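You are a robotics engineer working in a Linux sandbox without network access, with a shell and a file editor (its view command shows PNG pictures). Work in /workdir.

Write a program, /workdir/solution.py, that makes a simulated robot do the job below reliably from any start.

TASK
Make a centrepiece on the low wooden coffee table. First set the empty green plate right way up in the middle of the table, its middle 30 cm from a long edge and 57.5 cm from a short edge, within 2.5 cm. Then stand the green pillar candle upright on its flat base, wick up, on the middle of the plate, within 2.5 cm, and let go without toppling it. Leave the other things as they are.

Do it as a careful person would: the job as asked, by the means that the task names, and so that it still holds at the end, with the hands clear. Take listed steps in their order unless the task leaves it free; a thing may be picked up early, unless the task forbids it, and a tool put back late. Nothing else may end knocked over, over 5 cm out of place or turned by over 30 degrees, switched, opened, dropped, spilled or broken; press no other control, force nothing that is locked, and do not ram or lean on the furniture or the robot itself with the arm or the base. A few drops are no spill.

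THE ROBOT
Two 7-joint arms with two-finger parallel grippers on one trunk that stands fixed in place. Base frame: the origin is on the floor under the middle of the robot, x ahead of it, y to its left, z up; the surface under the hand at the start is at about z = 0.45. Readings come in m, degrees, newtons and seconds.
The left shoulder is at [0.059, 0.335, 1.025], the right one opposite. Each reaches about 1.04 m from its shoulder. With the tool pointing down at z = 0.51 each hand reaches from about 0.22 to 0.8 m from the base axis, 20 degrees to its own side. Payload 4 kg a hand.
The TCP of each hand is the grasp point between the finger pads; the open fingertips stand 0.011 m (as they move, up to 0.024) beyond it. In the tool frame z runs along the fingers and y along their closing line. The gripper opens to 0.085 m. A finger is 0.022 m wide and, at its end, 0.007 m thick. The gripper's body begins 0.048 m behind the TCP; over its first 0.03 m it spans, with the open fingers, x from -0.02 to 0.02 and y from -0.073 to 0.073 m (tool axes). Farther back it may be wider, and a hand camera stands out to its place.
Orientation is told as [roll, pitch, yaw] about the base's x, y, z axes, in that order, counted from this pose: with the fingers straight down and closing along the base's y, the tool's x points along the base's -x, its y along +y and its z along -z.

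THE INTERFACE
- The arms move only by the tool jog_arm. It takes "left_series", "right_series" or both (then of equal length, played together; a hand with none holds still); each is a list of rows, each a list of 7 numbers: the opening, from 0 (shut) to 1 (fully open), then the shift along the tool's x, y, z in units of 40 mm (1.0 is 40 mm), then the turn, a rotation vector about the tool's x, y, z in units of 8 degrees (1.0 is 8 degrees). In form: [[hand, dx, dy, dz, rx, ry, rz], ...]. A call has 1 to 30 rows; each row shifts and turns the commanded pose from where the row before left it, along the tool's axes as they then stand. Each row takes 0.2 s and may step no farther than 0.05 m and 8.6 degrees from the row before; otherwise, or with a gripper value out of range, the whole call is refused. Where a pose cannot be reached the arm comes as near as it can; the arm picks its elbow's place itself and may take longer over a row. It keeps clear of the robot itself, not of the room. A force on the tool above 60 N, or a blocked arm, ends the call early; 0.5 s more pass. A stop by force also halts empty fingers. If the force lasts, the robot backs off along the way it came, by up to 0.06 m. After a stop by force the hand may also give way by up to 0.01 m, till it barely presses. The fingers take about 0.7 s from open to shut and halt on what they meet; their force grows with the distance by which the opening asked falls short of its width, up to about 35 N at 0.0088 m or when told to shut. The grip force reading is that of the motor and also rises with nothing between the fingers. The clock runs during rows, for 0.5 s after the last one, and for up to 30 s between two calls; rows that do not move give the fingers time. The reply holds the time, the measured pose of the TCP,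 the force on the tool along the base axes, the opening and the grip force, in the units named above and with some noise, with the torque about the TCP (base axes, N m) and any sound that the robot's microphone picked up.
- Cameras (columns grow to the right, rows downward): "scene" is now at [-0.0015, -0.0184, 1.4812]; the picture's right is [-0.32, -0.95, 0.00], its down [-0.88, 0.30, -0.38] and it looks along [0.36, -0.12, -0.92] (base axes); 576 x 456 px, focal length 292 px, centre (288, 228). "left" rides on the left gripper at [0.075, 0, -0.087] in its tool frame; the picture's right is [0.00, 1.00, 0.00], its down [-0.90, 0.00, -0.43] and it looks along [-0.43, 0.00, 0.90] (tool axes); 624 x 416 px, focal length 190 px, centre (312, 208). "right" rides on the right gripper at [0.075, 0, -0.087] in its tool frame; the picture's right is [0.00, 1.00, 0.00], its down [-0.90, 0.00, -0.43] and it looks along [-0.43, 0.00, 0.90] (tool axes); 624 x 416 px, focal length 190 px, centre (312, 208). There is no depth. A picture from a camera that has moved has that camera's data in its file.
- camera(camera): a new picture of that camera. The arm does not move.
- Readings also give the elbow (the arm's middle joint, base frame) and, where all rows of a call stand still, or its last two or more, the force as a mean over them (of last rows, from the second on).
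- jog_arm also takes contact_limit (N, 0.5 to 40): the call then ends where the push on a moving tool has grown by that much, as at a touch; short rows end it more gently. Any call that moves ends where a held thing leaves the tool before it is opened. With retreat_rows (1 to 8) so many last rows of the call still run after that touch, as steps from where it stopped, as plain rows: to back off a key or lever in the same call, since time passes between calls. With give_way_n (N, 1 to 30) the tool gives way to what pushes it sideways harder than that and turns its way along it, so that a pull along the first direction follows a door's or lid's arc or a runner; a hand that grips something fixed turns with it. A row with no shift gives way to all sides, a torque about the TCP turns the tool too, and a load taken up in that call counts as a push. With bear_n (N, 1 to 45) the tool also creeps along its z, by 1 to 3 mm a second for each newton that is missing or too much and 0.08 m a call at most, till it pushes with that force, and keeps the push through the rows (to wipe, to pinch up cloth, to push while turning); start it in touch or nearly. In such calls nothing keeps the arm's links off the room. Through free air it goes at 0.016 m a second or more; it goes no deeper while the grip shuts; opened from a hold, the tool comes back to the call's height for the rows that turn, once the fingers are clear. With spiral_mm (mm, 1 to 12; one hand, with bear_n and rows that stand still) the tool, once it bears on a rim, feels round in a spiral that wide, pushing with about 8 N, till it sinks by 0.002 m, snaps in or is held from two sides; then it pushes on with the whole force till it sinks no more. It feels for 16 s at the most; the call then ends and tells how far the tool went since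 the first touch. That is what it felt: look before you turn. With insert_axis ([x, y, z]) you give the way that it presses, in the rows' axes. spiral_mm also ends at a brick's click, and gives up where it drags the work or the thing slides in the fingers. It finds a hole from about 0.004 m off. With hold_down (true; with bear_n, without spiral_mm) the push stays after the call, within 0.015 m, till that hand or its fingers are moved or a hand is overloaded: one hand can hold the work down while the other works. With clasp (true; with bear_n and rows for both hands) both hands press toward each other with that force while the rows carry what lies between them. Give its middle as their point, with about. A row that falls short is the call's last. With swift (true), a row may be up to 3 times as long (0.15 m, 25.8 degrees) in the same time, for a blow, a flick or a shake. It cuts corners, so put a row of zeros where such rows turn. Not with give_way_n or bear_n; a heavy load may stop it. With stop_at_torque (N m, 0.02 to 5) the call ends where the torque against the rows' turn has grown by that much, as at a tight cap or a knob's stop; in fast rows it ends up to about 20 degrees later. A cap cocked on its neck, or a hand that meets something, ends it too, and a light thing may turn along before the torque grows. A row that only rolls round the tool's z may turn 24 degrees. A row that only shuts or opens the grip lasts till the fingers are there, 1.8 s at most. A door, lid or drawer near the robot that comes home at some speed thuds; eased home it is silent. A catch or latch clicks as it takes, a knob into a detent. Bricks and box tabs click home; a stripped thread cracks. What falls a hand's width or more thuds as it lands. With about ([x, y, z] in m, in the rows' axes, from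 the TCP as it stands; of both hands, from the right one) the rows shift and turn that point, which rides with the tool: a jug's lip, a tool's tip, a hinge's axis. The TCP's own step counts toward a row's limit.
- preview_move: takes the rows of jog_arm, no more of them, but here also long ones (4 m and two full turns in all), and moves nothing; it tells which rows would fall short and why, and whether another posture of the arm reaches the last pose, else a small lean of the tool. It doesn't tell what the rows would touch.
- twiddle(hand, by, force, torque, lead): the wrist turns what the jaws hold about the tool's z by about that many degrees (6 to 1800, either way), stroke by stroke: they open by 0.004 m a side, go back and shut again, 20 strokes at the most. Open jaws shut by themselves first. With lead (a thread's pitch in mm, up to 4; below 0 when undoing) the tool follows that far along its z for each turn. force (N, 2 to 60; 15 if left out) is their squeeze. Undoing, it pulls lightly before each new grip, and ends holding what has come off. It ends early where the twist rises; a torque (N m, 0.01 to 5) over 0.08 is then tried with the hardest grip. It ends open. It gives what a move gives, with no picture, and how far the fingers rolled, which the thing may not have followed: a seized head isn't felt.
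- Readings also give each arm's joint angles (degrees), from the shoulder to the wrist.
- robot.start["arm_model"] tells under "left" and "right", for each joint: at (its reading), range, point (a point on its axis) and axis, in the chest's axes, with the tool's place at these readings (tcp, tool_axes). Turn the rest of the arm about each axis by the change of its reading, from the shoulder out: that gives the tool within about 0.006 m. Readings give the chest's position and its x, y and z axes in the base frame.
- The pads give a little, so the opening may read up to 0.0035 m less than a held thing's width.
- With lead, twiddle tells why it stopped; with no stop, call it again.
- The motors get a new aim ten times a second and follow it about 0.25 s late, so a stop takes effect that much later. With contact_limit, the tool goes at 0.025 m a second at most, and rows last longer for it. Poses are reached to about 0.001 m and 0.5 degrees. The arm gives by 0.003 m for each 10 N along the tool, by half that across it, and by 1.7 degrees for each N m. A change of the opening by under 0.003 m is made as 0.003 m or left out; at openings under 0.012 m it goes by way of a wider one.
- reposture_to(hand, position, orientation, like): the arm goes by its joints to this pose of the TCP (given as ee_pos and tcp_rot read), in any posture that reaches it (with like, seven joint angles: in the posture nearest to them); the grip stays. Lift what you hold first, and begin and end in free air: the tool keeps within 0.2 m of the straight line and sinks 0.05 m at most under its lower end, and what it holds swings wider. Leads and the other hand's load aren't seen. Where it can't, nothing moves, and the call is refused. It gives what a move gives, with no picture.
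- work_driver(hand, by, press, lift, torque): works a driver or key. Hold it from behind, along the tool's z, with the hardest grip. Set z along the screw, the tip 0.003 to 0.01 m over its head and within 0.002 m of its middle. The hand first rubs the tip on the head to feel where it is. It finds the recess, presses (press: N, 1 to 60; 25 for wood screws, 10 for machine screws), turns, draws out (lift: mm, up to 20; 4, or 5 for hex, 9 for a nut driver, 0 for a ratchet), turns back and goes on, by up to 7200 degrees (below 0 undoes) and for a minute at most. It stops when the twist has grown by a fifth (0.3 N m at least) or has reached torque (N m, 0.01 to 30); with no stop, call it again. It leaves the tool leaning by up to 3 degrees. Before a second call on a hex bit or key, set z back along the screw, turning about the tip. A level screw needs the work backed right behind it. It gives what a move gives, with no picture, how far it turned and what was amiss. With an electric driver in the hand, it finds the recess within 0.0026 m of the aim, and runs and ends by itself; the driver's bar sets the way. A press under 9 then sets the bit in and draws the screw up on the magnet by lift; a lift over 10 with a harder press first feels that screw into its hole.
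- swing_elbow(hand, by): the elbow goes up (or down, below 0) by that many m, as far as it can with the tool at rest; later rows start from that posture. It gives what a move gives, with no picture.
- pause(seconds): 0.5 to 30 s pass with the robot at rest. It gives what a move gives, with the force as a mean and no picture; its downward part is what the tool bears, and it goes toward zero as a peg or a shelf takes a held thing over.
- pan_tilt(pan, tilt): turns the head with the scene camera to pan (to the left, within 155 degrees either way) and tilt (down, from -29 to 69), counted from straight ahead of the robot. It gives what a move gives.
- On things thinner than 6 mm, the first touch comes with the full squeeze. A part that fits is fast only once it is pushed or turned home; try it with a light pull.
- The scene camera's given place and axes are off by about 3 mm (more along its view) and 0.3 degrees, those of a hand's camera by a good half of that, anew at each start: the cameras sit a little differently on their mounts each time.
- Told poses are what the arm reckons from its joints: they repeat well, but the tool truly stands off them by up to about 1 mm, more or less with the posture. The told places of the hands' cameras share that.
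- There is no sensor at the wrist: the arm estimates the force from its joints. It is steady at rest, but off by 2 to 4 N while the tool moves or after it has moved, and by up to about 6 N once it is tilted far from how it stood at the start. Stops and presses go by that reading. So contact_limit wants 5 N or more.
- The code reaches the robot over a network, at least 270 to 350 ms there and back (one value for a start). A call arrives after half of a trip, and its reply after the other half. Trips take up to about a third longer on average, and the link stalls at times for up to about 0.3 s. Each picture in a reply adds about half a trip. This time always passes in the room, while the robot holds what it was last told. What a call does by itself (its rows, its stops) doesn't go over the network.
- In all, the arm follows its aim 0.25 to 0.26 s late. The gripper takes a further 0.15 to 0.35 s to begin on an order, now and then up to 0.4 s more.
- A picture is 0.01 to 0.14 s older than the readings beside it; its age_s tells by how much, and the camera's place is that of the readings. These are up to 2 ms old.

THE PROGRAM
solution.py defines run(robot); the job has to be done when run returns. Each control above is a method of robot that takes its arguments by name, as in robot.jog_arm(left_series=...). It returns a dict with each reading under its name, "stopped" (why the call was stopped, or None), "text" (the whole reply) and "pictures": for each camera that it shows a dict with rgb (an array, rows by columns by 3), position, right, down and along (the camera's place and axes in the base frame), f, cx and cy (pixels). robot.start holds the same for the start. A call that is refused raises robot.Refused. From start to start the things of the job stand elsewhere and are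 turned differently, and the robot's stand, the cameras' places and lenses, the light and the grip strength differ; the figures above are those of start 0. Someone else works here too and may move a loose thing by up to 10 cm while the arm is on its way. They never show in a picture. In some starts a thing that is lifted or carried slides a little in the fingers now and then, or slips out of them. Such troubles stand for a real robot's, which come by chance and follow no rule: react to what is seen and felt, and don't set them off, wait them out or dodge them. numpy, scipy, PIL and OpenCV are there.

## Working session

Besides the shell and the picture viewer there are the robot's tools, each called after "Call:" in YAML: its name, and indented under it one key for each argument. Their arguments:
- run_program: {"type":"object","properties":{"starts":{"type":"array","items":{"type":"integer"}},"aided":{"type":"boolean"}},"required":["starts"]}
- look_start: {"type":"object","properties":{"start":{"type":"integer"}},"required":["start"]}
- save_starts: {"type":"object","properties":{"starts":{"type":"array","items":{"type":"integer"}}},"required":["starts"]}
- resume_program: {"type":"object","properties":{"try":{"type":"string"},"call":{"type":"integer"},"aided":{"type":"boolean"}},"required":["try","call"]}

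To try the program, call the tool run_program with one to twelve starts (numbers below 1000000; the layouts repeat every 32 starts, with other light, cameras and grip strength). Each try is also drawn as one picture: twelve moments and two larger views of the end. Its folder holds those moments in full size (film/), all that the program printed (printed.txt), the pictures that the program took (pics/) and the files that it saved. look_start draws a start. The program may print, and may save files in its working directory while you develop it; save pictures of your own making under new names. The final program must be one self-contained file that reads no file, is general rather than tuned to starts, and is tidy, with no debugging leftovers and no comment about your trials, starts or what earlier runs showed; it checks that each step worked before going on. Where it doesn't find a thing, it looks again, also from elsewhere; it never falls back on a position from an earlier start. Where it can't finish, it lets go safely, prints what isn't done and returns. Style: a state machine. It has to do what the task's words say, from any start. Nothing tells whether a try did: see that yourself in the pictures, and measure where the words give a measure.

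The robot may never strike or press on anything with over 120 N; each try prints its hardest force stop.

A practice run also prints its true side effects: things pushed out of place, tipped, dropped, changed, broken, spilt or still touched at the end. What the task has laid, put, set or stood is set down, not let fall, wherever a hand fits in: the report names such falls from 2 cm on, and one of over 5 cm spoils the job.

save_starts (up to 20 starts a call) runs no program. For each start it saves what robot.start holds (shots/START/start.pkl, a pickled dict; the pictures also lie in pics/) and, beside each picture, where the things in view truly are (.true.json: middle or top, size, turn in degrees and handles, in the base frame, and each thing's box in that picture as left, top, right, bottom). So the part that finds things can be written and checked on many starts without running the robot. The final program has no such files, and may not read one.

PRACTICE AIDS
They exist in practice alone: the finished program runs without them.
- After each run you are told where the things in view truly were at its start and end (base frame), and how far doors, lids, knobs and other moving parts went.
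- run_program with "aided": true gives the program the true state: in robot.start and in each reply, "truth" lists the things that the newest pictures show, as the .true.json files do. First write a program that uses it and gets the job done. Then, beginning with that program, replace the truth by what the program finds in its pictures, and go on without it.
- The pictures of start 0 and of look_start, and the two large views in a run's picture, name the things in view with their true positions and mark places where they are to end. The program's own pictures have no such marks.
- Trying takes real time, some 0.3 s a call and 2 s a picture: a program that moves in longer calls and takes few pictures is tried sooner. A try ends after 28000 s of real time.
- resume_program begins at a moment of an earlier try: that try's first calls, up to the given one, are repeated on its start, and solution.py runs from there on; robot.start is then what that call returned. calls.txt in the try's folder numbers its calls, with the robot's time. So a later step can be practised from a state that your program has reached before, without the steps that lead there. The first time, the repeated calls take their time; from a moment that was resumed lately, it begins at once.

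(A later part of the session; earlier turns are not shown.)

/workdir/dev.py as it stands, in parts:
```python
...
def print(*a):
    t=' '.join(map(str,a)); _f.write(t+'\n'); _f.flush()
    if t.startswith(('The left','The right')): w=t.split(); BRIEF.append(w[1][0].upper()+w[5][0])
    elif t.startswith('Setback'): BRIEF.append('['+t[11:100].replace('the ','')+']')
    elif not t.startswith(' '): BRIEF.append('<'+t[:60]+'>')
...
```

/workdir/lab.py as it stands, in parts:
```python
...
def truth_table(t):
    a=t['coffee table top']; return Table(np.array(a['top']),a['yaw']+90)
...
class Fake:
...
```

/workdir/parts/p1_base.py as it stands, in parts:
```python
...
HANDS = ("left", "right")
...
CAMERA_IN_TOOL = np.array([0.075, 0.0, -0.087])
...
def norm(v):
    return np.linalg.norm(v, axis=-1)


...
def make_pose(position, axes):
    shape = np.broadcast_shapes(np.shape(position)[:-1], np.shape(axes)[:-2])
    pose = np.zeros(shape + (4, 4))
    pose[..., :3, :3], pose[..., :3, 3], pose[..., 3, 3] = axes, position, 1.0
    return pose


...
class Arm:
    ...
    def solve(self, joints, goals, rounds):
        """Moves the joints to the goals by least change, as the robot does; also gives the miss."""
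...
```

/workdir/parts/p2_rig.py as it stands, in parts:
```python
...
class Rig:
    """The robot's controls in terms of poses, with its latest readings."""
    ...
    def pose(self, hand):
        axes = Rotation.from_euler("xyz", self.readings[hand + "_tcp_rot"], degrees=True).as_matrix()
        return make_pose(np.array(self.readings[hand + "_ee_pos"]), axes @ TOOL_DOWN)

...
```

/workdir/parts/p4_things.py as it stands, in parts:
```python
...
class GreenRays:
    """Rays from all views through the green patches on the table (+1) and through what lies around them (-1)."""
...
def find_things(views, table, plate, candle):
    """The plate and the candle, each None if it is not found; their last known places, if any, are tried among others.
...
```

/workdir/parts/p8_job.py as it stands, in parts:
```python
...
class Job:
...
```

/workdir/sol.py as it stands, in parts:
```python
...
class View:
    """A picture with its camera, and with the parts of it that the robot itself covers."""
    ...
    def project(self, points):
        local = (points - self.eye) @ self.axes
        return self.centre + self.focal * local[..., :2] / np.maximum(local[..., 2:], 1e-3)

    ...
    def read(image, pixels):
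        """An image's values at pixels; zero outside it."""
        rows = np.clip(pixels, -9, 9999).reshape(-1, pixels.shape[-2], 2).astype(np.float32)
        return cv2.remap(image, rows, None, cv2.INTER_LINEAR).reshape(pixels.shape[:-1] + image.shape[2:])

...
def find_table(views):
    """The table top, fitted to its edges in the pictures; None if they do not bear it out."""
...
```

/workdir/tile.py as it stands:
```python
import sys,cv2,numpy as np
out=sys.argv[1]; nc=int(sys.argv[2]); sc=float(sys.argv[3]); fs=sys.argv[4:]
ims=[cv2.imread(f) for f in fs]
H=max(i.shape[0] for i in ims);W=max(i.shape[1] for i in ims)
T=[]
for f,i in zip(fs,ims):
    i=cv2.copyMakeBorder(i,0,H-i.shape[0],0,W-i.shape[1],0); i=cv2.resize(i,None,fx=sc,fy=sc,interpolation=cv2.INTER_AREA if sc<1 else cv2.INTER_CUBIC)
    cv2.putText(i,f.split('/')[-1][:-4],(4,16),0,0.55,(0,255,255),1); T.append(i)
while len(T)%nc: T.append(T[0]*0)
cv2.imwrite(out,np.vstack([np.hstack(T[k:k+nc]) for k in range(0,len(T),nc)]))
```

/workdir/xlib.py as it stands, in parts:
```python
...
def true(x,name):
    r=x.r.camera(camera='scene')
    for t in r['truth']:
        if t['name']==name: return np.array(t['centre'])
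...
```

```bash
cd /workdir; cat parts/p1_base.py parts/p2_*.py
```

```text
"""Make a centrepiece: the green plate in the middle of the coffee table, the candle upright on it.

A state machine surveys the table, decides what is still to be done, does one
pick-and-place and surveys again, until the pictures show the finished job.
Lengths are metres in the base frame; poses are 4 x 4 matrices.
"""
import enum
import itertools
from dataclasses import dataclass, replace
from functools import cached_property, lru_cache

import cv2
import numpy as np
from scipy import ndimage
from scipy.spatial.distance import cdist
from scipy.spatial.transform import Rotation

HANDS = ("left", "right")
OTHER = {"left": "right", "right": "left"}
UP = np.array([0.0, 0.0, 1.0])
TOOL_DOWN = np.diag([-1.0, 1.0, -1.0])
FULL_GAP = 0.085
CAMERA_IN_TOOL = np.array([0.075, 0.0, -0.087])

# The sizes of the things; where they are is found in the pictures.
TABLE_Z = 0.45
TABLE_HALF = np.array([0.575, 0.30])
PLATE_RADIUS, PLATE_HEIGHT, PLATE_FOOT, PLATE_FLOOR = 0.095, 0.022, 0.058, 0.005
CANDLE_RADIUS, CANDLE_HEIGHT, WICK_LENGTH = 0.033, 0.12, 0.010
TOLERANCE = 0.025


# ---------------------------------------------------------------- geometry

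def norm(v):
    return np.linalg.norm(v, axis=-1)


def dot(a, b):
    return np.sum(a * b, axis=-1)


def unit(v):
    return v / np.maximum(norm(v), 1e-12)[..., None]


def heading(degrees):
    """The level unit vector at this angle from the base's x."""
    angle = np.radians(degrees)
    return np.stack([np.cos(angle), np.sin(angle), np.zeros_like(angle)], axis=-1)


def turn(axis, degrees):
    return Rotation.from_rotvec(np.asarray(axis, float) * degrees, degrees=True).as_matrix()


def turn_between(a, b):
    """The smallest rotation that takes the unit vector a to b."""
    return Rotation.align_vectors([b], [a])[0].as_matrix()


def axes_about(z, x=None):
    """Right-handed axes with this z, and an x as near to the given one as can be."""
    if x is None:
        x = np.where(np.abs(z[..., 2:]) < 0.8, UP, [1.0, 0.0, 0.0])
    x = unit(x - z * dot(x, z)[..., None])
    return np.stack([x, np.cross(z, x), z], axis=-1)


def make_pose(position, axes):
    shape = np.broadcast_shapes(np.shape(position)[:-1], np.shape(axes)[:-2])
    pose = np.zeros(shape + (4, 4))
    pose[..., :3, :3], pose[..., :3, 3], pose[..., 3, 3] = axes, position, 1.0
    return pose


def shifted(pose, by):
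    return make_pose(pose[..., :3, 3] + by, pose[..., :3, :3])


def placed(pose, points):
    """Points given in the axes of a pose, or of many poses, in the base frame."""
    return points @ np.swapaxes(pose[..., :3, :3], -1, -2) + pose[..., None, :3, 3]


def pose_step(a, b):
    """The shift, and the turn as a rotation vector in degrees, from pose a to b in a's axes."""
    step = np.linalg.inv(a) @ b
    return step[:3, 3], Rotation.from_matrix(step[:3, :3]).as_rotvec(degrees=True)


def poses_between(a, b, count):
    """So many even steps from pose a (left out) to pose b."""
    shift, rotation = pose_step(a, b)
    share = np.linspace(0, 1, count + 1)[1:, None]
    return a @ make_pose(share * shift, Rotation.from_rotvec(share * rotation, degrees=True).as_matrix())


def box_distance(points, half):
    over = np.abs(points) - half
    return norm(np.maximum(over, 0)) + np.minimum(over.max(axis=-1), 0)


def segment_distance(points, a, b):
    a, b = np.asarray(a), np.asarray(b)
    share = np.clip(dot(points - a, b - a) / dot(b - a, b - a), 0, 1)
    return norm(points - a - share[..., None] * (b - a))


@dataclass(frozen=True)
class Table:
    middle: np.ndarray
    angle: float

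    @property
    def axes(self):
        return turn(UP, self.angle)

    def point(self, along, across):
        return self.middle + np.multiply.outer(along, self.axes[:, 0]) + np.multiply.outer(across, self.axes[:, 1])

    def beyond_edge(self, points):
        """How far points lie outside the top, seen from above; below zero on it."""
        return box_distance(((points - self.middle) @ self.axes)[..., :2], TABLE_HALF)


@dataclass(frozen=True)
class Thing:
    """A body of revolution; its axis runs from its base to its top.

    Each kind gives its shape as rings (radius, height above the centre): BASE and TOP at its ends, EDGES that
    make its outline, RINGS that cover its surface. BULK is a cylinder (radius, height, half length) like it.
    """
    centre: np.ndarray
    axis: np.ndarray

    @property
    def tilt(self):
        return np.degrees(np.arccos(np.clip(self.axis[2], -1, 1)))

    def moved(self, pose):
        return replace(self, centre=placed(pose, self.centre)[0], axis=pose[:3, :3] @ self.axis)

    def flipped(self):
        return replace(self, axis=-self.axis)

    def apart(self, other):
        """About how far its farthest point lies from that of the same thing in another place."""
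        return norm(self.centre - other.centre) + norm(self.TOP) * norm(self.axis - other.axis)

    def gap_to(self, other):
        """The room between two things; below zero where they would overlap."""
        return min(a.distance(b.surface(0.01)).min() for a, b in ((self, other), (other, self)))

    def section(self, points):
        """Points as (distance from the axis, height above the centre along it)."""
        height = (points - self.centre) @ self.axis
        return np.stack([norm(points - self.centre - height[..., None] * self.axis), height], axis=-1)

    def ring(self, radius, height, count):
        spokes = heading(np.arange(count) * 360.0 / count) @ axes_about(self.axis).T
        return self.centre + height * self.axis + radius * spokes

    def surface(self, spacing=0.03):
        return np.vstack([self.ring(r, h, int(2 * np.pi * r / spacing) + 1) for r, h in self.RINGS])

    def depth(self):
        """How far its lowest point lies under its centre."""
        rise = self.axis[..., 2]
        return np.max([r * np.sqrt(np.maximum(1 - rise ** 2, 0)) - h * rise for r, h in (self.BASE, self.TOP)], axis=0)

    def met_by(self, eyes, rays):
        """Whether rays meet the cylinder BULK that stands for it, and how far out; it may hold many places."""
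        radius, height, half = self.BULK
        centre, axis = np.atleast_2d(np.float32(self.centre + height * self.axis), np.float32(self.axis))
        eye_up, ray_up = axis @ eyes.T - dot(axis, centre)[:, None], axis @ rays.T
        across = np.maximum(1 - ray_up ** 2, 1e-6)
        nearest = (centre @ rays.T - dot(eyes, rays) + eye_up * ray_up) / across
        eye_out = dot(eyes, eyes) - 2 * centre @ eyes.T + dot(centre, centre)[:, None] - eye_up ** 2
        chord = nearest ** 2 - (eye_out - radius ** 2) / across
        up = eye_up + nearest * ray_up
        met = (chord > 0) & (np.maximum(np.abs(up) - half, 0) ** 2 <= chord * ray_up ** 2)
        return met, nearest - (up - np.clip(up, -half, half)) / np.where(ray_up == 0, 1, ray_up)


class Plate(Thing):
    NAME, HELD_GAP = "plate", 0.004
    BASE, TOP = (PLATE_FOOT, -PLATE_HEIGHT / 2), (PLATE_RADIUS, PLATE_HEIGHT / 2 - 0.001)
    BULK = (PLATE_RADIUS - 0.001, 0.008, 0.003)
    PROFILE = ((0.0, -0.0085), (0.055, -0.0085), (0.066, 0.003), (0.093, 0.009))
    EDGES = (BASE, (0.094, 0.0085))
    RINGS = (BASE, TOP, (0.075, 0.005), (0.045, -0.008), (0.02, -0.008))

    def distance(self, points):
        section = self.section(points)
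        return np.min([segment_distance(section, a, b) for a, b in itertools.pairwise(self.PROFILE)], axis=0) - 0.002

    def flipped(self):
        """The plate the other way up with its rim in the same place."""
        return Plate(self.centre + 2 * self.TOP[1] * self.axis, -self.axis)

    def grips(self):
        return plate_grips(self)

    def gripped_well(self):
        """Whether a plate given in the tool's axes has its rim well between the pads."""
        return self.section(np.zeros(3))[0] < PLATE_RADIUS + 0.017


class Candle(Thing):
    NAME, HELD_GAP = "candle", 2 * CANDLE_RADIUS
    BASE, TOP = (CANDLE_RADIUS, -CANDLE_HEIGHT / 2), (CANDLE_RADIUS, CANDLE_HEIGHT / 2)
    BULK = (CANDLE_RADIUS, 0.0, CANDLE_HEIGHT / 2)
    EDGES = ((0.031, -0.06), (0.0328, -0.058), (0.0328, 0.058), (0.031, 0.06))
    RINGS = (BASE, TOP, (CANDLE_RADIUS, -0.02), (CANDLE_RADIUS, 0.02), (0.0, BASE[1]), (0.0, TOP[1]))

    def distance(self, points):
        return box_distance(self.section(points), self.TOP)

    def grips(self):
        return candle_grips(self)

    def gripped_well(self):
        """Whether a candle given in the tool's axes has its widest part well between the pads."""
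        return (np.abs(self.section(np.zeros(3))) < [0.015, 0.04]).all()


def plate_goal(table):
    return Plate(table.middle + PLATE_HEIGHT / 2 * UP, UP)


def candle_goal(plate):
    return Candle(np.append(plate.centre[:2], TABLE_Z + PLATE_FLOOR + CANDLE_HEIGHT / 2), UP)


# ---------------------------------------------------------------- the robot's shape and joints

def fingertip_reach(gap):
    return 0.0243 - 0.0133 * (gap / FULL_GAP) ** 3


@lru_cache
def hand_balls(gap):
    """Balls that fill a hand with this opening: centres in the tool's axes, and radii."""
    tip = fingertip_reach(gap)
    ankle = np.array([gap / 2 + 0.018, tip - 0.048])
    knee = np.array([0.0515 + 0.13 * gap, -0.066 - 0.25 * gap])
    balls = []
    for x, y in itertools.product((-1, 1), repeat=2):
        balls += [(x * 0.0065, y * (gap / 2 + 0.0055), tip - back, 0.0055) for back in (0.007, 0.019, 0.031)]
        balls += [(x * 0.008, y * out, z, 0.011) for out, z in (ankle, (ankle + knee) / 2, knee)]
    balls += [(0, y, -0.068, 0.02) for y in (-0.016, 0.016)]
    balls += [(0, 0, z, 0.042) for z in (-0.102, -0.135, -0.17, -0.21, -0.25)]
    balls += [(0.082, 0, -0.098, 0.02), (0.055, 0, -0.113, 0.011), (-0.04, 0, -0.1, 0.025)]
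    balls += [(0.058, y, -0.152, 0.025) for y in (-0.024, 0.0, 0.024)]
    balls = np.array(balls)
    return balls[:, :3], balls[:, 3]


def trunk_distance(points):
    """Distance from the shoulder beam, the column under it, the neck and the shoulders."""
    beam = box_distance(points - [0.028, 0.0, 0.685], [0.118, 0.46, 0.06])
    column = segment_distance(points, [0, 0, 0], [0, 0, 0.62]) - 0.12
    neck = segment_distance(points, [-0.04, 0, 0.7], [-0.04, 0, 1.5]) - 0.07
    folded = np.concatenate([points[..., :1], np.abs(points[..., 1:2]), points[..., 2:]], axis=-1)
    shoulders = segment_distance(folded, [0.06, 0.33, 0.75], [0.06, 0.33, 1.03]) - 0.06
    return np.min([beam, column, neck, shoulders], axis=0)


class Arm:
    """Kinematics of one arm, for many sets of joint angles (radians) at once."""
    LINK_RADII = np.array([0.06, 0.06, 0.065, 0.055, 0.055, 0.055, 0.055])
    TOOL_TO_WRIST = 0.31

    def __init__(self, model, chest):
        self.zero = np.radians(model["at"])
        self.limits = np.radians(model["range"])
        self.points = placed(chest, np.array(model["point"]))
        self.axes = unit(np.array(model["axis"]) @ chest[:3, :3].T)
        tool_axes = Rotation.from_matrix(np.array(model["tool_axes"]).T).as_matrix()
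        self.tool = chest @ make_pose(np.array(model["tcp"]), tool_axes)
        self.cross = np.array([np.cross(np.eye(3), axis) for axis in self.axes])
        self.shoulder, self.span = self.points[1], norm(np.diff(self.points[1::2], axis=0)).sum()

    def forward(self, joints):
        """The tool's poses, and a point on and the direction of every joint's axis."""
        change = (joints - self.zero)[..., None, None]
        turns = np.eye(3) + np.sin(change) * self.cross + (1 - np.cos(change)) * (self.cross @ self.cross)
        reaches = np.diff(np.vstack([self.points, self.tool[:3, 3]]), axis=0)
        points, axes = np.empty(joints.shape + (3,)), np.empty(joints.shape + (3,))
        at, rotation = self.points[0], np.eye(3)
        for j in range(7):
            points[..., j, :], axes[..., j, :] = at, rotation @ self.axes[j]
            rotation = rotation @ turns[..., j, :, :]
            at = at + rotation @ reaches[j]
        return make_pose(at, rotation @ self.tool[:3, :3]), points, axes

    def solve(self, joints, goals, rounds):
        """Moves the joints to the goals by least change, as the robot does; also gives the miss."""
        lever = 0.3
        for _ in range(rounds):
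            tool, points, axes = self.forward(joints)
            twist = np.cross(tool[:, :3, :3], goals[..., :3, :3], axis=-2).sum(axis=-1) / 2
            error = np.hstack([goals[..., :3, 3] - tool[:, :3, 3], lever * twist])
            rates = np.concatenate([np.cross(axes, tool[:, None, :3, 3] - points), lever * axes], axis=2)
            damped = rates.transpose(0, 2, 1) @ rates + 1e-4 * np.eye(6)
            step = (rates @ np.linalg.solve(damped, error[..., None]))[..., 0]
            joints = joints + step / np.maximum(1, np.abs(step).max(axis=1, keepdims=True) / 0.5)
        return joints, norm((tool - goals)[..., :3, :].reshape(-1, 12) * np.tile([lever] * 3 + [1], 3))

    def link_balls(self, points):
        """Centres of the balls that fill the upper arm and the forearm (radii: LINK_RADII)."""
        shoulder, elbow, wrist = points[..., 1, :], points[..., 3, :], points[..., 5, :]
        return np.stack([shoulder + share * (elbow - shoulder) for share in (0.55, 0.78, 1.0)]
                        + [elbow + share * (wrist - elbow) for share in (0.25, 0.5, 0.75, 1.0)], axis=-2)

    def balls(self, joints, gap):
        """Centres and radii of the balls that fill the arm and its hand."""
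        tool, points, _ = self.forward(joints)
        centres, radii = hand_balls(gap)
        return (np.concatenate([self.link_balls(points), placed(tool, centres)], axis=-2),
                np.concatenate([self.LINK_RADII, radii]))

    def freedom(self, joints):
        """Degrees left before a joint is at its end, or the wrist folded against the forearm."""
        room = np.degrees(np.minimum(joints - self.limits[:, 0], self.limits[:, 1] - joints))
        return (room - [0, 0, 0, 0, 0, 10, 0]).min(axis=-1)


# ---------------------------------------------------------------- the robot

class Setback(Exception):
    """A step did not work as planned; the hand lets go safely and the table is surveyed anew."""


class Rig:
    """The robot's controls in terms of poses, with its latest readings."""
    STILL = [0.0] * 6

    def __init__(self, robot):
        self.robot, self.readings = robot, robot.start
        chest = make_pose(np.array(robot.start["chest position"]), np.array(robot.start["chest axes"]).T)
        self.arms = {hand: Arm(robot.start["arm_model"][hand], chest) for hand in HANDS}
        self.opening = {hand: min(1.0, self.gap(hand) / FULL_GAP) for hand in HANDS}

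    def pose(self, hand):
        axes = Rotation.from_euler("xyz", self.readings[hand + "_tcp_rot"], degrees=True).as_matrix()
        return make_pose(np.array(self.readings[hand + "_ee_pos"]), axes @ TOOL_DOWN)

    def joints(self, hand):
        return np.radians(self.readings[hand + "_joint angles"])

    def gap(self, hand):
        return self.readings[hand + "_finger_gap"]

    def balls(self, hand):
        return self.arms[hand].balls(self.joints(hand), self.gap(hand))

    def view(self, camera, picture=None):
        if picture is None:
            picture = self.robot.camera(camera=camera)["pictures"][camera]
        return View(picture, *map(np.concatenate, zip(*map(self.balls, HANDS))))

    def views(self):
        return [self.view(camera) for camera in ("scene",) + HANDS]

    def face(self, point):
        """Turns the head to a point."""
        ray = point - self.robot.start["pictures"]["scene"]["position"]
        pan, tilt = np.degrees(np.arctan2([ray[1], -ray[2]], [ray[0], norm(ray[:2])])).tolist()
        self.readings = self.robot.pan_tilt(pan=pan, tilt=min(tilt, 65))

    def rows(self, hand, poses, shift_step, turn_step):
        rows, at = [], self.pose(hand)
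        for goal in poses:
            shift, rotation = pose_step(at, goal)
            for pose in poses_between(at, goal, int(max(norm(shift) / shift_step, norm(rotation) / turn_step)) + 1):
                shift, rotation = pose_step(at, pose)
                rows.append([self.opening[hand]] + (shift / 0.04).tolist() + (rotation / 8).tolist())
                at = pose
        return rows

    def move(self, hand, poses, speed=0.2, turn_speed=40, **options):
        """Takes the tool through poses (m/s, degrees/s); gives why it was stopped, or None."""
        rows = self.rows(hand, poses, speed * 0.2, turn_speed * 0.2)
        for first in range(0, len(rows), 30):
            self.readings = self.robot.jog_arm(**{hand + "_series": rows[first:first + 30]}, **options)
            if self.readings["stopped"]:
                return self.readings["stopped"]
            if "out of reach" in self.readings["text"] and first + 30 < len(rows):
                return "out of reach"
        return None

    def move_both(self, poses):
        """Takes both tools at once to their poses, or as near as they come."""
        series = {hand: self.rows(hand, [poses[hand]], 0.045, 8) for hand in HANDS}
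        length = min(30, max(map(len, series.values())))
        self.readings = self.robot.jog_arm(**{
            hand + "_series": (rows + [[self.opening[hand]] + self.STILL] * length)[:length]
            for hand, rows in series.items()})

    def is_at(self, hand, pose, distance=0.006, degrees=4):
        shift, rotation = pose_step(self.pose(hand), pose)
        return norm(shift) < distance and norm(rotation) < degrees

    def go(self, hand, poses, **options):
        """A move that has to arrive."""
        stopped = self.move(hand, poses, **options)
        if not self.is_at(hand, poses[-1]):
            raise Setback(f"the {hand} hand did not arrive ({stopped or 'it fell short'})")

    def can_follow(self, hand, poses):
        """Asks the robot whether the tool can pass through these poses from where it is."""
        poses = poses[np.unique(np.linspace(0, len(poses) - 1, 30).round().astype(int))]
        try:
            reply = self.robot.preview_move(**{hand + "_series": self.rows(hand, poses, np.inf, np.inf)})
        except self.robot.Refused:
            return False
        return "fall short" not in reply["text"]

    def set_gap(self, hand, gap, stages=1):
        """Opens or shuts the fingers, in stages where it has to be gentle."""
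        gaps = np.linspace(self.gap(hand), gap, stages + 1)[1:]
        rows = [[float(np.clip(each / FULL_GAP, 0, 1))] + self.STILL for each in gaps]
        self.opening[hand] = rows[-1][0]
        self.readings = self.robot.jog_arm(**{hand + "_series": rows + rows[-1:]})

    def swing(self, hand, joints):
        """Takes the arm to a posture along the straight line between the joint angles."""
        start = self.joints(hand)
        change = np.degrees(np.abs(joints - start).max())
        if change < 4:
            return
        for each in np.linspace(start, joints, int(change / 60) + 2)[1:]:
            pose = self.arms[hand].forward(each)[0]
            angles = Rotation.from_matrix(pose[:3, :3] @ TOOL_DOWN).as_euler("xyz", degrees=True)
            try:
                self.readings = self.robot.reposture_to(hand=hand, position=pose[:3, 3].tolist(),
                                                        orientation=angles.tolist(), like=np.degrees(each).tolist())
            except self.robot.Refused as refusal:
                raise Setback(f"the {hand} arm cannot change its posture ({refusal})") from None
            if self.readings["stopped"]:
                raise Setback(f"the {hand} arm was stopped ({self.readings['stopped']})")
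```

```bash
cd /workdir; ls runs/035_start1057/pics | grep png | head -20; python tile.py v/t.png 3 0.68 $(ls runs/035_start1057/pics/*.png | head -14 | tail -12)
```

```text
000_left.png
000_right.png
000_scene.png
011_left.png
012_right.png
014_left.png
015_right.png
018_left.png
019_right.png
022_left.png
023_right.png
025_left.png
026_right.png
028_scene.png
038_left.png
039_right.png
041_left.png
042_right.png
045_left.png
046_right.png
```

View /workdir/v/t.png

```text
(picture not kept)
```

```bash
cd /workdir && cat parts/p3_*.py parts/p4_*.py
```

```text
# ---------------------------------------------------------------- pictures

class View:
    """A picture with its camera, and with the parts of it that the robot itself covers."""

    def __init__(self, picture, ball_centres, ball_radii):
        self.eye = np.array(picture["position"], float)
        self.axes = np.column_stack([picture[key] for key in ("right", "down", "along")])
        self.focal, self.centre = picture["f"], np.array([picture["cx"], picture["cy"]]) - 0.5
        self.rgb = cv2.GaussianBlur(picture["rgb"].astype(np.float32), (0, 0), 0.6)
        red, green, blue = cv2.split(self.rgb)
        self.green = (green - np.maximum(red, blue)) / (green + np.maximum(red, blue) + 12)
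        self.warmth = (2 * red - green - blue) / (2 * red + green + blue + 24)
        self.free = self._free_of_robot(ball_centres - self.eye, ball_radii)

    def _free_of_robot(self, centres, radii):
        """How far each pixel's ray runs before it meets the robot, 2 m at most."""
        height, width = self.green.shape
        rays = self.rays(np.dstack(np.meshgrid(np.arange(0, width, 4), np.arange(0, height, 4))) + 1.5)
        apart = norm(centres) > radii + 0.005
        centres, radii = centres[apart], radii[apart] + 0.002
        along = rays @ centres.T
        free = np.where(along > np.sqrt(norm(centres) ** 2 - radii ** 2), along - radii / 2, 2.0).min(axis=-1)
        for level in (0.63, 0.68, 0.74, 0.82, 0.9, 1.0):
            if level < self.eye[2]:
                free[trunk_distance(self.on_level(rays, level)) < 0.01] = 0
        return cv2.resize(np.float32(free), (width, height))

    def rays(self, pixels):
        flat = (pixels - self.centre) / self.focal
        return unit(flat @ self.axes[:, :2].T + self.axes[:, 2])

    def on_level(self, rays, z):
        """Where rays come down to a height; far away for those that never do."""
        return self.eye + rays * ((z - self.eye[2]) / np.minimum(rays[..., 2:], -1e-3))

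    def project(self, points):
        local = (points - self.eye) @ self.axes
        return self.centre + self.focal * local[..., :2] / np.maximum(local[..., 2:], 1e-3)

    @staticmethod
    def read(image, pixels):
        """An image's values at pixels; zero outside it."""
        rows = np.clip(pixels, -9, 9999).reshape(-1, pixels.shape[-2], 2).astype(np.float32)
        return cv2.remap(image, rows, None, cv2.INTER_LINEAR).reshape(pixels.shape[:-1] + image.shape[2:])

    def sees(self, pixels, distance=1.8):
        return self.read(self.free, pixels) > distance


def median_seen(values, seen):
    """The median over the first axis of the values that were seen; nan where none was."""
    ordered = np.sort(np.where(seen, values, np.nan), axis=0)
    count = seen.sum(axis=0, keepdims=True)
    return (np.take_along_axis(ordered, (count - 1) // 2, 0) + np.take_along_axis(ordered, count // 2, 0))[0] / 2


def peak_offsets(strength, steps):
    """For each row, where along the steps it peaks, to a fraction of a step, and how high."""
    rows, at = np.arange(len(strength)), strength[:, 1:-1].argmax(axis=1) + 1
    before, peak, after = strength[rows, at - 1], strength[rows, at], strength[rows, at + 1]
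    between = np.clip(0.5 * (after - before) / np.maximum(2 * peak - before - after, 1e-9), -1, 1)
    return steps[at] + between * (steps[1] - steps[0]), peak


def robust_step(slopes, misses, weights, scale, stiffness):
    """The change of parameters that best cancels the misses, heeding large ones less."""
    step = np.zeros(slopes.shape[1])
    for widen in (4, 2, 1, 1):
        heed = weights / (1 + ((misses - slopes @ step) / (widen * scale)) ** 2) ** 2
        step = np.linalg.solve(slopes.T @ (heed[:, None] * slopes) + stiffness, slopes.T @ (heed * misses))
    return step


def guess_table(views):
    """Roughly, the table top: the rectangle of its size that is warmer in colour than its surroundings."""
    steps, margin = np.arange(-80, 81) * 0.02, 40
    ground = [0.6, 0.0, TABLE_Z] + np.dstack(np.meshgrid(steps, steps, [0.0], indexing="ij"))
    places = ground[margin:-margin, margin:-margin]
    pixels = [view.project(ground) for view in views]
    warmth = median_seen(np.array([view.read(view.warmth, at) for view, at in zip(views, pixels)]),
                         np.array([view.sees(at) for view, at in zip(views, pixels)]))
    level = np.mean(np.nanpercentile(warmth[margin:-margin, margin:-margin], [40, 90]))
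    wood = np.nan_to_num(np.clip((warmth - level) / 0.04, -1, 1), nan=-0.2).astype(np.float32)
    angles, fits = np.arange(-90, 90, 3), []
    for angle in angles:
        beyond = Table(places[margin, margin], angle).beyond_edge(places)
        top, border = np.float32(beyond < 0), np.float32((beyond > 0) & (beyond < 0.1))
        fits.append(cv2.matchTemplate(np.maximum(wood, -0.2), top, cv2.TM_CCORR)
                    - cv2.matchTemplate(wood, border, cv2.TM_CCORR))
    best = np.unravel_index(np.argmax(fits), np.shape(fits))
    return Table(places[best[1:]], angles[best[0]])


def find_table(views):
    """The table top, fitted to its edges in the pictures; None if they do not bear it out."""
    table = guess_table(views)
    side = np.repeat(np.arange(4), [12, 12, 22, 22])
    outward = np.array([[1.0, 0.0], [-1.0, 0.0], [0.0, 1.0], [0.0, -1.0]])[side]
    along = np.concatenate([np.linspace(-0.92, 0.92, count) for count in np.bincount(side)])
    spots = (outward + along[:, None] * np.abs(outward[:, ::-1])) * TABLE_HALF
    slopes = np.column_stack([outward, spots[:, 0] * outward[:, 1] - spots[:, 1] * outward[:, 0]])
    for reach in (0.05, 0.03, 0.015, 0.015):
        steps = np.arange(-reach, reach + 1e-6, 0.0015)
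        lines = (spots[:, None, None] + steps[:, None] * outward[:, None, None]
                 + np.linspace(-0.02, 0.02, 7)[:, None, None] * outward[:, None, None, ::-1])
        misses, weights = [], []
        for view in views:
            pixels = view.project(table.point(lines[..., 0], lines[..., 1]))
            red, green, blue = np.moveaxis(view.read(view.rgb, pixels).mean(axis=1), -1, 0)
            wood = np.log(np.maximum(2 * red - (green + blue) / 2, 20))
            miss, peak = peak_offsets(-ndimage.gaussian_filter1d(wood, 1.5, order=1, mode="nearest"), steps)
            misses.append(miss)
            weights.append(np.clip(peak / 0.04, 0, 1) * view.sees(pixels).all(axis=(1, 2)))
        misses, weights = np.concatenate(misses), np.concatenate(weights)
        step = robust_step(np.tile(slopes, (len(views), 1)), misses, weights, reach / 3, 0.01 * np.eye(3))
        table = Table(table.point(*step[:2]), table.angle + np.degrees(step[2]))
    support = np.bincount(np.tile(side, len(views)), weights * (np.abs(misses) < 0.005))
    return table if support.min() > 5 or support[:2].max() > 25 < support[2:].min() else None


# ---------------------------------------------------------------- the plate and the candle

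EDGE_SHRINK = 0.33  # pixels by which a dark thing on bright wood looks too small


class GreenRays:
    """Rays from all views through the green patches on the table (+1) and through what lies around them (-1)."""

    def __init__(self, views, table):
        along, across = (np.arange(-half, half, 0.01) for half in TABLE_HALF + 0.12)
        ground = table.point(*np.meshgrid(along, across)) + 0.02 * UP
        eyes, rays, labels, votes, voters = [], [], [], 0, 0
        for view in views:
            pixels = view.project(ground)
            seen, green = view.sees(pixels), view.read(view.green, pixels) > 0.04
            glare = ~green & (view.read(view.rgb, pixels).min(axis=-1) > 150)
            used = ndimage.binary_dilation(green & seen, iterations=4) & seen & ~glare
            rays.append(unit(ground[used] - view.eye))
            eyes.append(np.broadcast_to(view.eye, rays[-1].shape))
            labels.append(np.where(green[used], 1, -1))
            votes, voters = votes + (green & seen), voters + (seen & ~glare)
        self.eyes, self.rays, self.labels = (np.float32(np.concatenate(each)) for each in (eyes, rays, labels))
        self.seeds = ground[(votes >= 2) & (votes >= 0.6 * voters) & (table.beyond_edge(ground) < 0.03)]
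        self.random = np.random.default_rng(0)

    def search(self, kind, other=None, start=None):
        """The place of a thing that best explains the green which the other one leaves, by evolution."""
        free = np.ones(len(self.rays), bool) if other is None else ~other.met_by(self.eyes, self.rays)[0][0]
        eyes, rays, labels = self.eyes[free], self.rays[free], self.labels[free]
        centres = self.random.choice(self.seeds, 400)
        axes = np.where(self.random.random((400, 1)) < 0.3, UP, heading(self.random.uniform(0, 360, 400)))
        if kind is Plate:
            axes = unit(UP + 0.4 * axes)
        if start is not None:
            centres[0], axes[0] = start.centre, start.axis
        for spread in 0.02 * 0.78 ** np.arange(9):
            lowest = TABLE_Z + kind(centres, axes).depth()
            centres[:, 2] = np.clip(centres[:, 2], lowest - 0.012, lowest + PLATE_HEIGHT)
            best = np.argsort(-(kind(centres, axes).met_by(eyes, rays)[0] @ labels))[:15]
            found = kind(centres[best[0]], axes[best[0]])
            noise = self.random.normal(0, spread, (2, 150, 3)) * (np.arange(150) >= 15)[:, None]
            centres, axes = centres[np.tile(best, 10)] + 0.6 * noise[0], unit(axes[np.tile(best, 10)] + 10 * noise[1])
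        return found


def outline(thing, view, count=60):
    """Points around a thing's outline in a view, and the outward directions there in the picture."""
    points = np.vstack([thing.ring(*ring, 48) for ring in thing.EDGES])
    corners = points[cv2.convexHull(np.float32(view.project(points)), returnPoints=False)[:, 0]]
    corners = np.vstack([corners, corners[:1]])
    sides = np.diff(view.project(corners), axis=0)
    lengths = np.concatenate([[0], np.cumsum(norm(sides) + 1e-9)])
    at = (np.arange(count) + 0.5) * lengths[-1] / count
    points = np.column_stack([np.interp(at, lengths, coordinate) for coordinate in corners.T])
    return points, unit(sides)[np.searchsorted(lengths, at) - 1, ::-1] * [1, -1]


def outline_misses(thing, other, view, reach):
    """How far (pixels) the edges in a view lie outside a thing's outline, and how a move would change that."""
    points, outward = outline(thing, view)
    pixels, offsets = view.project(points), points - view.eye
    scale = view.focal / np.maximum(offsets @ view.axes[:, 2], 0.02)
    steps = np.linspace(-1, 1, 25)
    widths = np.clip(reach * scale, 2.5, 30)
    lines = pixels[:, None] + (widths[:, None] * steps)[..., None] * outward[:, None]
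    inner, outer = (view.read(view.rgb, lines + side * outward[:, None]) for side in (-0.8, 0.8))
    change = (inner - outer) / (inner + outer + 20).mean(axis=-1, keepdims=True)
    clear = view.sees(lines, norm(offsets)[:, None])
    strength, seen = change[..., 1] - change[..., 0], clear[:, 8:17].all(axis=1)
    if other is not None:
        met, distance = other.met_by(view.eye[None], unit(offsets))
        strength[met[0]] = 0.6 * np.abs(change[met[0], :, 1])
        seen &= ~met[0] | (distance[0] > norm(offsets))
    miss, peak = peak_offsets(strength * np.exp(-steps ** 2) * clear, steps)
    sideways = dot(outward, pixels - view.centre)[:, None] / view.focal
    push = scale[:, None] * (outward @ view.axes[:, :2].T - sideways * view.axes[:, 2])
    slopes = np.hstack([push, np.cross(points - thing.centre, push)])
    return slopes[seen], (miss * widths + EDGE_SHRINK)[seen], np.clip(peak / 0.12, 0, 1)[seen], scale[seen]


def fit_outline(thing, other, views, moves=np.eye(6)):
    """Moves a thing onto its edges in the views, by the given moves alone (rows of a shift and a turn).

    Also gives the share of its outline that the edges bear out; nan if too little of it is in view.
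    """
    stiffness = moves @ np.diag([1e3, 1e3, 1e3, 10, 10, 10]) @ moves.T
    for reach in (0.014, 0.014, 0.009, 0.009, 0.005, 0.005):
        found = [outline_misses(thing, other, view, reach) for view in views]
        slopes, misses, weights, scales = map(np.concatenate, zip(*found))
        step = robust_step(slopes @ moves.T, misses, weights, np.maximum(1.0, reach / 3 * scales), stiffness) @ moves
        thing = replace(thing, centre=thing.centre + step[:3], axis=Rotation.from_rotvec(step[3:]).apply(thing.axis))
    return thing, np.mean(weights * (np.abs(misses) < 1 + 0.002 * scales)) if len(misses) > 20 else np.nan


def at_rest(thing, other):
    """The nearest place in which a thing lies or stands squarely on the table or in the plate."""
    lying = abs(thing.axis[2]) < 0.7
    square = replace(thing, axis=unit(thing.axis * ([1, 1, 0] if lying else UP)))
    in_plate = isinstance(other, Plate) and other.tilt < 5 and norm((thing.centre - other.centre)[:2]) < 0.03
    floor = TABLE_Z + (PLATE_FLOOR if in_plate and not lying else 0)
    return replace(square, centre=np.append(thing.centre[:2], floor + square.depth()))


def locate(thing, other, views):
    """Fits a thing that is not held, as resting squarely where the views allow that; None if it is not there."""
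    free, share = fit_outline(thing, other, views)
    square, square_share = fit_outline(at_rest(free, other), other, views, np.eye(6)[[0, 1, 2, 5]])
    resting = at_rest(square, other)
    possible = resting.apart(square) < 0.015 and (other is None or resting.gap_to(other) > -0.008)
    if possible and square_share > max(0.5, share - 0.2):
        return resting
    return free if share > 0.5 else None


def track(thing, other, views):
    """Fits a thing that may have been pushed a little along the table; None if it is not there."""
    unmoved_share = fit_outline(thing, other, views, np.eye(6)[[2]])[1]
    seen, share = fit_outline(thing, other, views, np.eye(6)[[0, 1, 2, 5]])
    if unmoved_share > max(share, 0.45):
        return thing
    return replace(seen, centre=np.append(seen.centre[:2], thing.centre[2])) if share > 0.45 else None


def locate_held(held, tool, other, views):
    """Fits a held thing, which may have slid or pivoted between the fingers; None if it is not there.

    The candle is so near the hand's camera that its fit also has to take up that camera's sideways offset.
    """
    before, closing, is_candle = held.moved(tool), tool[:3, 1], isinstance(held, Candle)
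    slides = np.hstack([tool[:3, :3].T, np.zeros((3, 3))])[[0, 1, 2] if is_candle else [0, 2]]
    if not is_candle:
        views = [view for view in views if abs(dot(unit(view.eye - before.centre), before.axis)) > 0.3] or views
    best, best_score = None, -np.inf
    for slide, pivot in itertools.product((0, 0.015, 0.03), range(-42, 43, 6)):
        sunk = shifted(tool, -slide * (UP - closing * closing[2]))
        guess = held.moved(sunk @ make_pose(np.zeros(3), turn([0, 1, 0], pivot)))
        seen, share = fit_outline(guess, other, views, slides)
        if share > 0.45:
            shift = seen.centre - before.centre
            score = share - 0.06 * (pivot != 0) - 0.001 * abs(pivot) - 5 * norm(shift)
            if is_candle:
                score += np.clip(wick_contrast(seen, views, slack=0.0008), 0, 0.3)
            if score > best_score:
                best, best_score = replace(seen, centre=seen.centre - dot(shift, closing) * closing), score
    return best


def ring_contrast(plate, candle, views):
    """How clearly the edge of the plate's well, or of its foot if it is upside down, shows in the views."""
    radius, height = (0.065, 0.003) if plate.axis[2] > 0 else (0.059, -0.008)
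    circles = np.array([plate.ring(radius + out, height, 48) for out in np.linspace(-0.002, 0.002, 3)])
    total = 0.0
    for view in views:
        pixels = view.project(circles)
        seen = view.sees(pixels).all(axis=0) & ~candle.met_by(view.eye[None], unit(circles[1] - view.eye))[0][0]
        steps = np.abs(np.diff(np.log(view.read(view.rgb, pixels)[..., 1] + 10), axis=0))
        total += np.minimum(steps, 0.1)[:, seen].sum() / max(seen.sum(), 30)
    return total


def right_way(plate, candle, views):
    """The plate with that side up which the views show, and with which it rests on the table and clears the candle."""
    def likeness(each):
        off_table, overlap = abs(each.centre[2] - each.depth() - TABLE_Z), -each.gap_to(candle)
        return ring_contrast(each, candle, views) - 30 * (max(off_table, 0.004) + max(overlap, 0.002))

    return max((plate, plate.flipped()), key=likeness)


def find_things(views, table, plate, candle):
    """The plate and the candle, each None if it is not found; their last known places, if any, are tried among others.

    Which end of the candle has the wick is left open.
    """
    green = GreenRays(views, table)
    if len(green.seeds) == 0:
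        return None, None
    for _ in range(2):
        plate = green.search(Plate, candle, plate)
        candle = green.search(Candle, plate, candle)
    plate, candle = fit_outline(plate, candle, views)[0], fit_outline(candle, plate, views)[0]
    plate = locate(right_way(plate, candle, views), candle, views)
    return plate, locate(candle if candle.axis[2] > 0 else candle.flipped(), plate, views)


def wick_contrast(candle, views, slack=0.008):
    """By what share a thin line off the middle of the candle's top is darker than both its sides, seen from nearest."""
    top = candle.centre + CANDLE_HEIGHT / 2 * candle.axis
    view = min(views, key=lambda view: norm(view.eye - top))
    line = top + np.linspace(0.2, 0.9, 8)[:, None] * WICK_LENGTH * candle.axis
    beside = 0.0025 * unit(np.cross(candle.axis, view.eye - top))
    steps = np.linspace(-slack, slack, round(slack / 0.0004) + 1)
    lines = line + np.dstack(np.meshgrid(steps, steps)).reshape(-1, 1, 2) @ view.axes[:, :2].T
    left, middle, right = (np.log(view.read(view.rgb, view.project(lines + side * beside))[..., 1].mean(axis=1) + 5)
                           for side in (-1, 0, 1))
    return (np.minimum(left, right) - middle).max()
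```

```bash
cd /workdir && cat lab.py; cat ed.py; cat build.sh; ls *.py; grep -n "\.green\|\.warmth\|\.rgb" parts/*.py | grep -v "^parts/p3\|^parts/p4"; cat parts/p5*.py | sed -n 1,110p
```

```text
import pickle,glob,json,os,time,subprocess,numpy as np,cv2
src=''.join(open(f).read() for f in sorted(glob.glob('/workdir/parts/p*.py')))
if not os.path.exists('/workdir/sol.py') or open('/workdir/sol.py').read()!=src:
    open(f'/workdir/sol{os.getpid()}.tmp','w').write(src); os.replace(f'/workdir/sol{os.getpid()}.tmp','/workdir/sol.py')
from sol import *
import sol
def truth_things(t):
    out={}
    for key,cls in (('side plate',Plate),('pillar candle',Candle)):
        if key in t:
            a=t[key]; out[cls.NAME]=(np.array(a['centre']),a['yaw'],a['tilt'])
    return out
def truth_table(t):
    a=t['coffee table top']; return Table(np.array(a['top']),a['yaw']+90)
def surveys():
    for f in sorted(glob.glob('/workdir/runs/016*/survey.pkl')):
        d=pickle.load(open(f,'rb')); yield f.split('/')[-2],d
class Fake:
    class Refused(Exception): pass
    def __init__(s,st): s.start=st
def shots():
    for s in sorted(int(x) for x in os.listdir('/workdir/shots')):
        d=pickle.load(open(f'/workdir/shots/{s}/start.pkl','rb')); th={}
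        for f in glob.glob(f'/workdir/shots/{s}/pics/*.true.json'):
            for t in json.load(open(f))['things']:
                if 'size' in t or t['name'] not in th: th[t['name']]=t
        rig=Rig(Fake(d))
        yield s,[rig.view(c,p) for c,p in d['pictures'].items()],th,rig
def sub(f,a,b,n=1):
    f='/workdir/parts/'+[x for x in __import__('os').listdir('/workdir/parts') if x.startswith(f)][0]
    s=open(f).read(); assert s.count(a)>=1,(f,a); assert n==0 or s.count(a)==n,(f,a,s.count(a)); open(f,'w').write(s.replace(a,b))
def redef(f,name,new):
    """replace a def (function or method) by name"""
    import re,os
    f='/workdir/parts/'+[x for x in os.listdir('/workdir/parts') if x.startswith(f)][0]
    L=open(f).read().split('\n'); idx=[i for i,l in enumerate(L) if re.match(r'\s*def '+name+r'\(',l)]; assert len(idx)==1,(name,idx)
    i=idx[0]; ind=len(L[i])-len(L[i].lstrip()); j=i+1
    while j<len(L) and (not L[j].strip() or len(L[j])-len(L[j].lstrip())>ind): j+=1
    while not L[j-1].strip(): j-=1
    open(f,'w').write('\n'.join(L[:i]+(new.strip('\n').split('\n') if new else [])+L[j+(0 if new else 1):]))
#!/bin/sh
cd /workdir; cat parts/p*.py > ${1:-solution.py}
an.py
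collect.py
crop.py
dev.py
dev_six.py
ed.py
kin.py
lab.py
mos.py
ortho.py
rl.py
sol.py
solution.py
solution_032.py
summ.py
t2.py
t3.py
t4.py
t5.py
t6.py
t7.py
t8.py
t_21.py
t_cal.py
t_course.py
t_depth.py
t_held.py
t_held2.py
t_held3.py
t_held4.py
t_held5.py
t_heldp.py
t_heldq.py
t_plan.py
t_rest.py
t_rest2.py
t_six.py
t_six2.py
t_table.py
t_things.py
t_track.py
t_track2.py
t_v.py
t_way.py
t_wick.py
t_wick2.py
t_wick3.py
tile.py
wick.py
xlib.py
zoom.py
parts/p5_space.py:21:        shade = cv2.GaussianBlur(np.log(view.rgb + 25), (0, 0), 1.0)
parts/p5_space.py:31:        before_green = norm(points - view.eye) < view.read(known * (view.green > 0.04), pixels)


# ---------------------------------------------------------------- what else is in the way

CELL = 0.01
GRID_HALF = TABLE_HALF + 0.15


def grid_over(table, height):
    """The points of a grid over the table, indexed along it, across it and upward."""
    along, across = (np.arange(-half, half + CELL / 2, CELL) for half in GRID_HALF)
    ground = table.point(*np.meshgrid(along, across, indexing="ij"))
    return ground[:, :, None] + np.arange(0, height, CELL)[:, None] * UP


def find_clutter(views, table, things):
    """The height of the other things over each cell of the table: where most views show a sharp edge."""
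    points = grid_over(table, 0.4)
    evidence = np.zeros(points.shape[:-1], np.float32)
    for view in views:
        shade = cv2.GaussianBlur(np.log(view.rgb + 25), (0, 0), 1.0)
        slope = np.hypot(cv2.Sobel(shade, -1, 1, 0), cv2.Sobel(shade, -1, 0, 1)).max(axis=-1) / 8
        edges = cv2.morphologyEx(np.float32(slope > 0.06), cv2.MORPH_CLOSE, np.ones((7, 7)))
        rays = view.rays(np.dstack(np.meshgrid(*map(np.arange, edges.shape[::-1]))))
        ranges = [np.multiply(*thing.met_by(view.eye[None], rays.reshape(-1, 3))) for thing in things]
        known = np.float32(np.max(ranges, axis=0)).reshape(edges.shape)  # how far off the plate or the candle is
        on_top = table.beyond_edge(view.on_level(rays, TABLE_Z)) < -0.015
        worth = np.where(on_top, 1, np.clip(1 - 1.5 * cv2.blur(edges, (41, 41)), 0, 1))
        votes = np.where(edges > 0, worth, -1.5) * (view.free > 1.8) * (cv2.dilate(known, np.ones((7, 7))) == 0)
        pixels = view.project(points)
        before_green = norm(points - view.eye) < view.read(known * (view.green > 0.04), pixels)
        evidence += view.read(np.float32(votes), pixels) - 3 * before_green
    filled = (evidence > 2.5) & (table.beyond_edge(points) < -0.02)
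    filled[filled] = np.min([thing.distance(points[filled]) for thing in things], axis=0) > 0.02
    parts, _ = ndimage.label(filled, np.ones((3, 3, 3)))
    real = np.intersect1d(parts[..., :3], np.flatnonzero(np.bincount(parts[..., 1:].ravel()) >= 25))
    heights = np.max((filled & np.isin(parts, real)) * (points[..., 2] - TABLE_Z + CELL / 2), axis=2)
    beside = np.min([thing.distance(points[:, :, :12]).min(axis=2) for thing in things], axis=0)
    shadow = (heights < 0.06) & (beside < 0.035)
    return ndimage.grey_closing(np.where(shadow, 0, heights), 5) * (beside > 0.016)


class Space:
    """Distances from the clutter, given by its heights, and from some things."""

    def __init__(self, table, heights, *things):
        self.table = table
        points = grid_over(table, 0.55)
        solid = points[..., 2] - TABLE_Z < heights[..., None] - 1e-6
        self.field = (ndimage.distance_transform_edt(~solid) - 0.5) * CELL if solid.any() else np.ones(solid.shape)
        for thing in things:
            near = norm(points - thing.centre) < 0.32
            self.field[near] = np.minimum(self.field[near], thing.distance(points[near]))

    def distance(self, points):
        cells = ((points - self.table.middle) @ self.table.axes + [*GRID_HALF, 0]) / CELL
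        return ndimage.map_coordinates(self.field, np.moveaxis(cells, -1, 0), order=1, mode="nearest")

    def room(self, centres, radii):
        """The least gap between a group of balls and what is on the table."""
        return (self.distance(centres) - radii).min(axis=-1)

    def arm_room(self, centres, radii):
        """The least gap to that, to the trunk, and to the height of furniture away from the table."""
        furniture = np.maximum(0.3 - self.table.beyond_edge(centres), centres[..., 2] - 0.66)
        return (np.min([self.distance(centres), trunk_distance(centres), furniture], axis=0) - radii).min(axis=-1)

    def lift(self, centres, radii, margin):
        """How far each group of balls has to be raised to keep a margin from the table and what is on it."""
        lift = np.maximum(0, 0.012 - over_table(centres, radii))
        tight = np.ones(lift.shape, bool)
        for _ in range(25):
            tight[tight] = self.room(centres[tight] + lift[tight][:, None, None] * UP, radii) < margin[tight]
            lift += CELL * tight
        return lift


def over_table(centres, radii):
    return (centres[..., 2] - radii).min(axis=-1) - TABLE_Z
```

```bash
cd /workdir && cat > offl.py <<'E'
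# offline surveys from run pictures (masks from IK on the camera poses)
from lab import *
from PIL import Image
import re
_st=pickle.load(open('/workdir/shots/0/start.pkl','rb')); _rig=Rig(Fake(_st))
def layout_truth(s):
    th={}
    for f in glob.glob(f'/workdir/shots/{s%32}/pics/*.true.json'):
        for t in json.load(open(f))['things']:
            if 'size' in t or t['name'] not in th: th[t['name']]=t
    return th
def load(f):
    j=json.load(open(f[:-4]+'.json')); j['rgb']=np.array(Image.open(f).convert('RGB')); return j
_p=_st['pictures']['left']; _C=_rig.pose('left')[:3,:3].T@np.column_stack([_p[k] for k in('right','down','along')])
def tool_of(p):
    A=np.column_stack([p[k] for k in('right','down','along')])@_C.T
    A=Rotation.from_matrix(A).as_matrix(); return make_pose(np.array(p['position'])-A@CAMERA_IN_TOOL,A)
def balls(pics):
    out=[]
    for h in HANDS:
        q=_rig.arms[h].solve(Job.HOME_POSTURE,tool_of(pics[h]),25)[0][0]; out.append(_rig.arms[h].balls(q,0.085))
    return [np.concatenate(x) for x in zip(*out)]
def run_surveys(d):
    """lists of (camera,picture,balls) for each survey of a run"""
    fs=sorted(glob.glob(d+'/pics/*.png')); cams=[f[:-4].split('_')[-1] for f in fs]; pat=['left','right']*5+['scene']; out=[]
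    i=3
    while i+11<=len(fs):
        if cams[i:i+11]==pat:
            P=[load(f) for f in fs[i:i+11]]; S=[]
            for k in range(0,10,2):
                b=balls({'left':P[k],'right':P[k+1]}); S+=[('left',P[k],b),('right',P[k+1],b)]
            S.append(('scene',P[10],b))
            if not out:
                P={c:load(f) for c,f in zip(cams[:3],fs[:3])}; b=balls(P); S+=[(c,P[c],b) for c in ('scene','right','left')]
            out.append(S); i+=11
            yield S
        else: i+=1
E
cat > t_cast.py <<'E'
from offl import *
for d in sys.argv[1:] if (sys:=__import__('sys')) else []:
    s=int(d.split('start')[1]); th=layout_truth(s)
    S=next(run_surveys(d)); V=[View(p,*b) for c,p,b in S]
    tt=truth_table(th); t=find_table(V)
    print(d,'table',None if t is None else (norm(t.middle-tt.middle)*1000).round(1))
    g=GreenRays(V,t or tt); print(' seeds',len(g.seeds))
    c=np.array(th['pillar candle']['centre'])
    for (cam,p,b),v in zip(S,V):
        px=v.project(c+np.random.default_rng(0).normal(0,.008,(30,3)))
        print('  ',cam,'candle rgb',np.median(v.read(v.rgb,px),0).round(),'green',np.median(v.read(v.green,px)).round(3))
    print(find_things(V,t or tt,None,None))
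E
python t_cast.py runs/035_start1057 runs/032_start1026
```

```text
runs/035_start1057 table None
 seeds 68
   left candle rgb [84. 86. 45.] green 0.007
   right candle rgb [76. 99. 65.] green 0.116
   left candle rgb [86. 85. 44.] green -0.003
   right candle rgb [ 76. 103.  64.] green 0.136
   left candle rgb [89. 92. 49.] green 0.014
   right candle rgb [67. 95. 60.] green 0.157
   left candle rgb [78. 79. 43.] green 0.002
   right candle rgb [ 71. 101.  65.] green 0.164
   left candle rgb [78. 79. 43.] green 0.007
   right candle rgb [73. 96. 61.] green 0.129
   scene candle rgb [ 73. 101.  72.] green 0.153
   scene candle rgb [70. 98. 72.] green 0.146
   right candle rgb [63. 83. 54.] green 0.128
   left candle rgb [76. 76. 40.] green 0.002
(Plate(centre=array([ 0.58878749, -0.22273595,  0.461     ]), axis=array([0., 0., 1.])), Candle(centre=array([ 0.61502979, -0.18874164,  0.49693808]), axis=array([0.69461877, 0.71009669, 0.11518442])))
runs/032_start1026 table None
 seeds 347
   left candle rgb [ 76. 106.  72.] green 0.158
   right candle rgb [ 77. 136. 118.] green 0.069
   left candle rgb [ 79. 112.  73.] green 0.157
   right candle rgb [ 71. 127. 106.] green 0.084
   left candle rgb [ 75. 109.  72.] green 0.169
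   right candle rgb [ 66. 131. 106.] green 0.099
   left candle rgb [ 82. 111.  80.] green 0.141
   right candle rgb [ 62. 121.  99.] green 0.095
   left candle rgb [ 77. 107.  74.] green 0.148
   right candle rgb [ 87. 152. 130.] green 0.075
   scene candle rgb [ 80. 111.  76.] green 0.156
   scene candle rgb [ 79. 107.  74.] green 0.144
   right candle rgb [ 60. 122. 102.] green 0.081
   left candle rgb [ 80. 112.  77.] green 0.157
(Plate(centre=array([ 0.5629542 , -0.03052177,  0.461     ]), axis=array([0., 0., 1.])), Candle(centre=array([ 0.75612115, -0.03108278,  0.483     ]), axis=array([0.71980733, 0.6941739 , 0.        ])))
```

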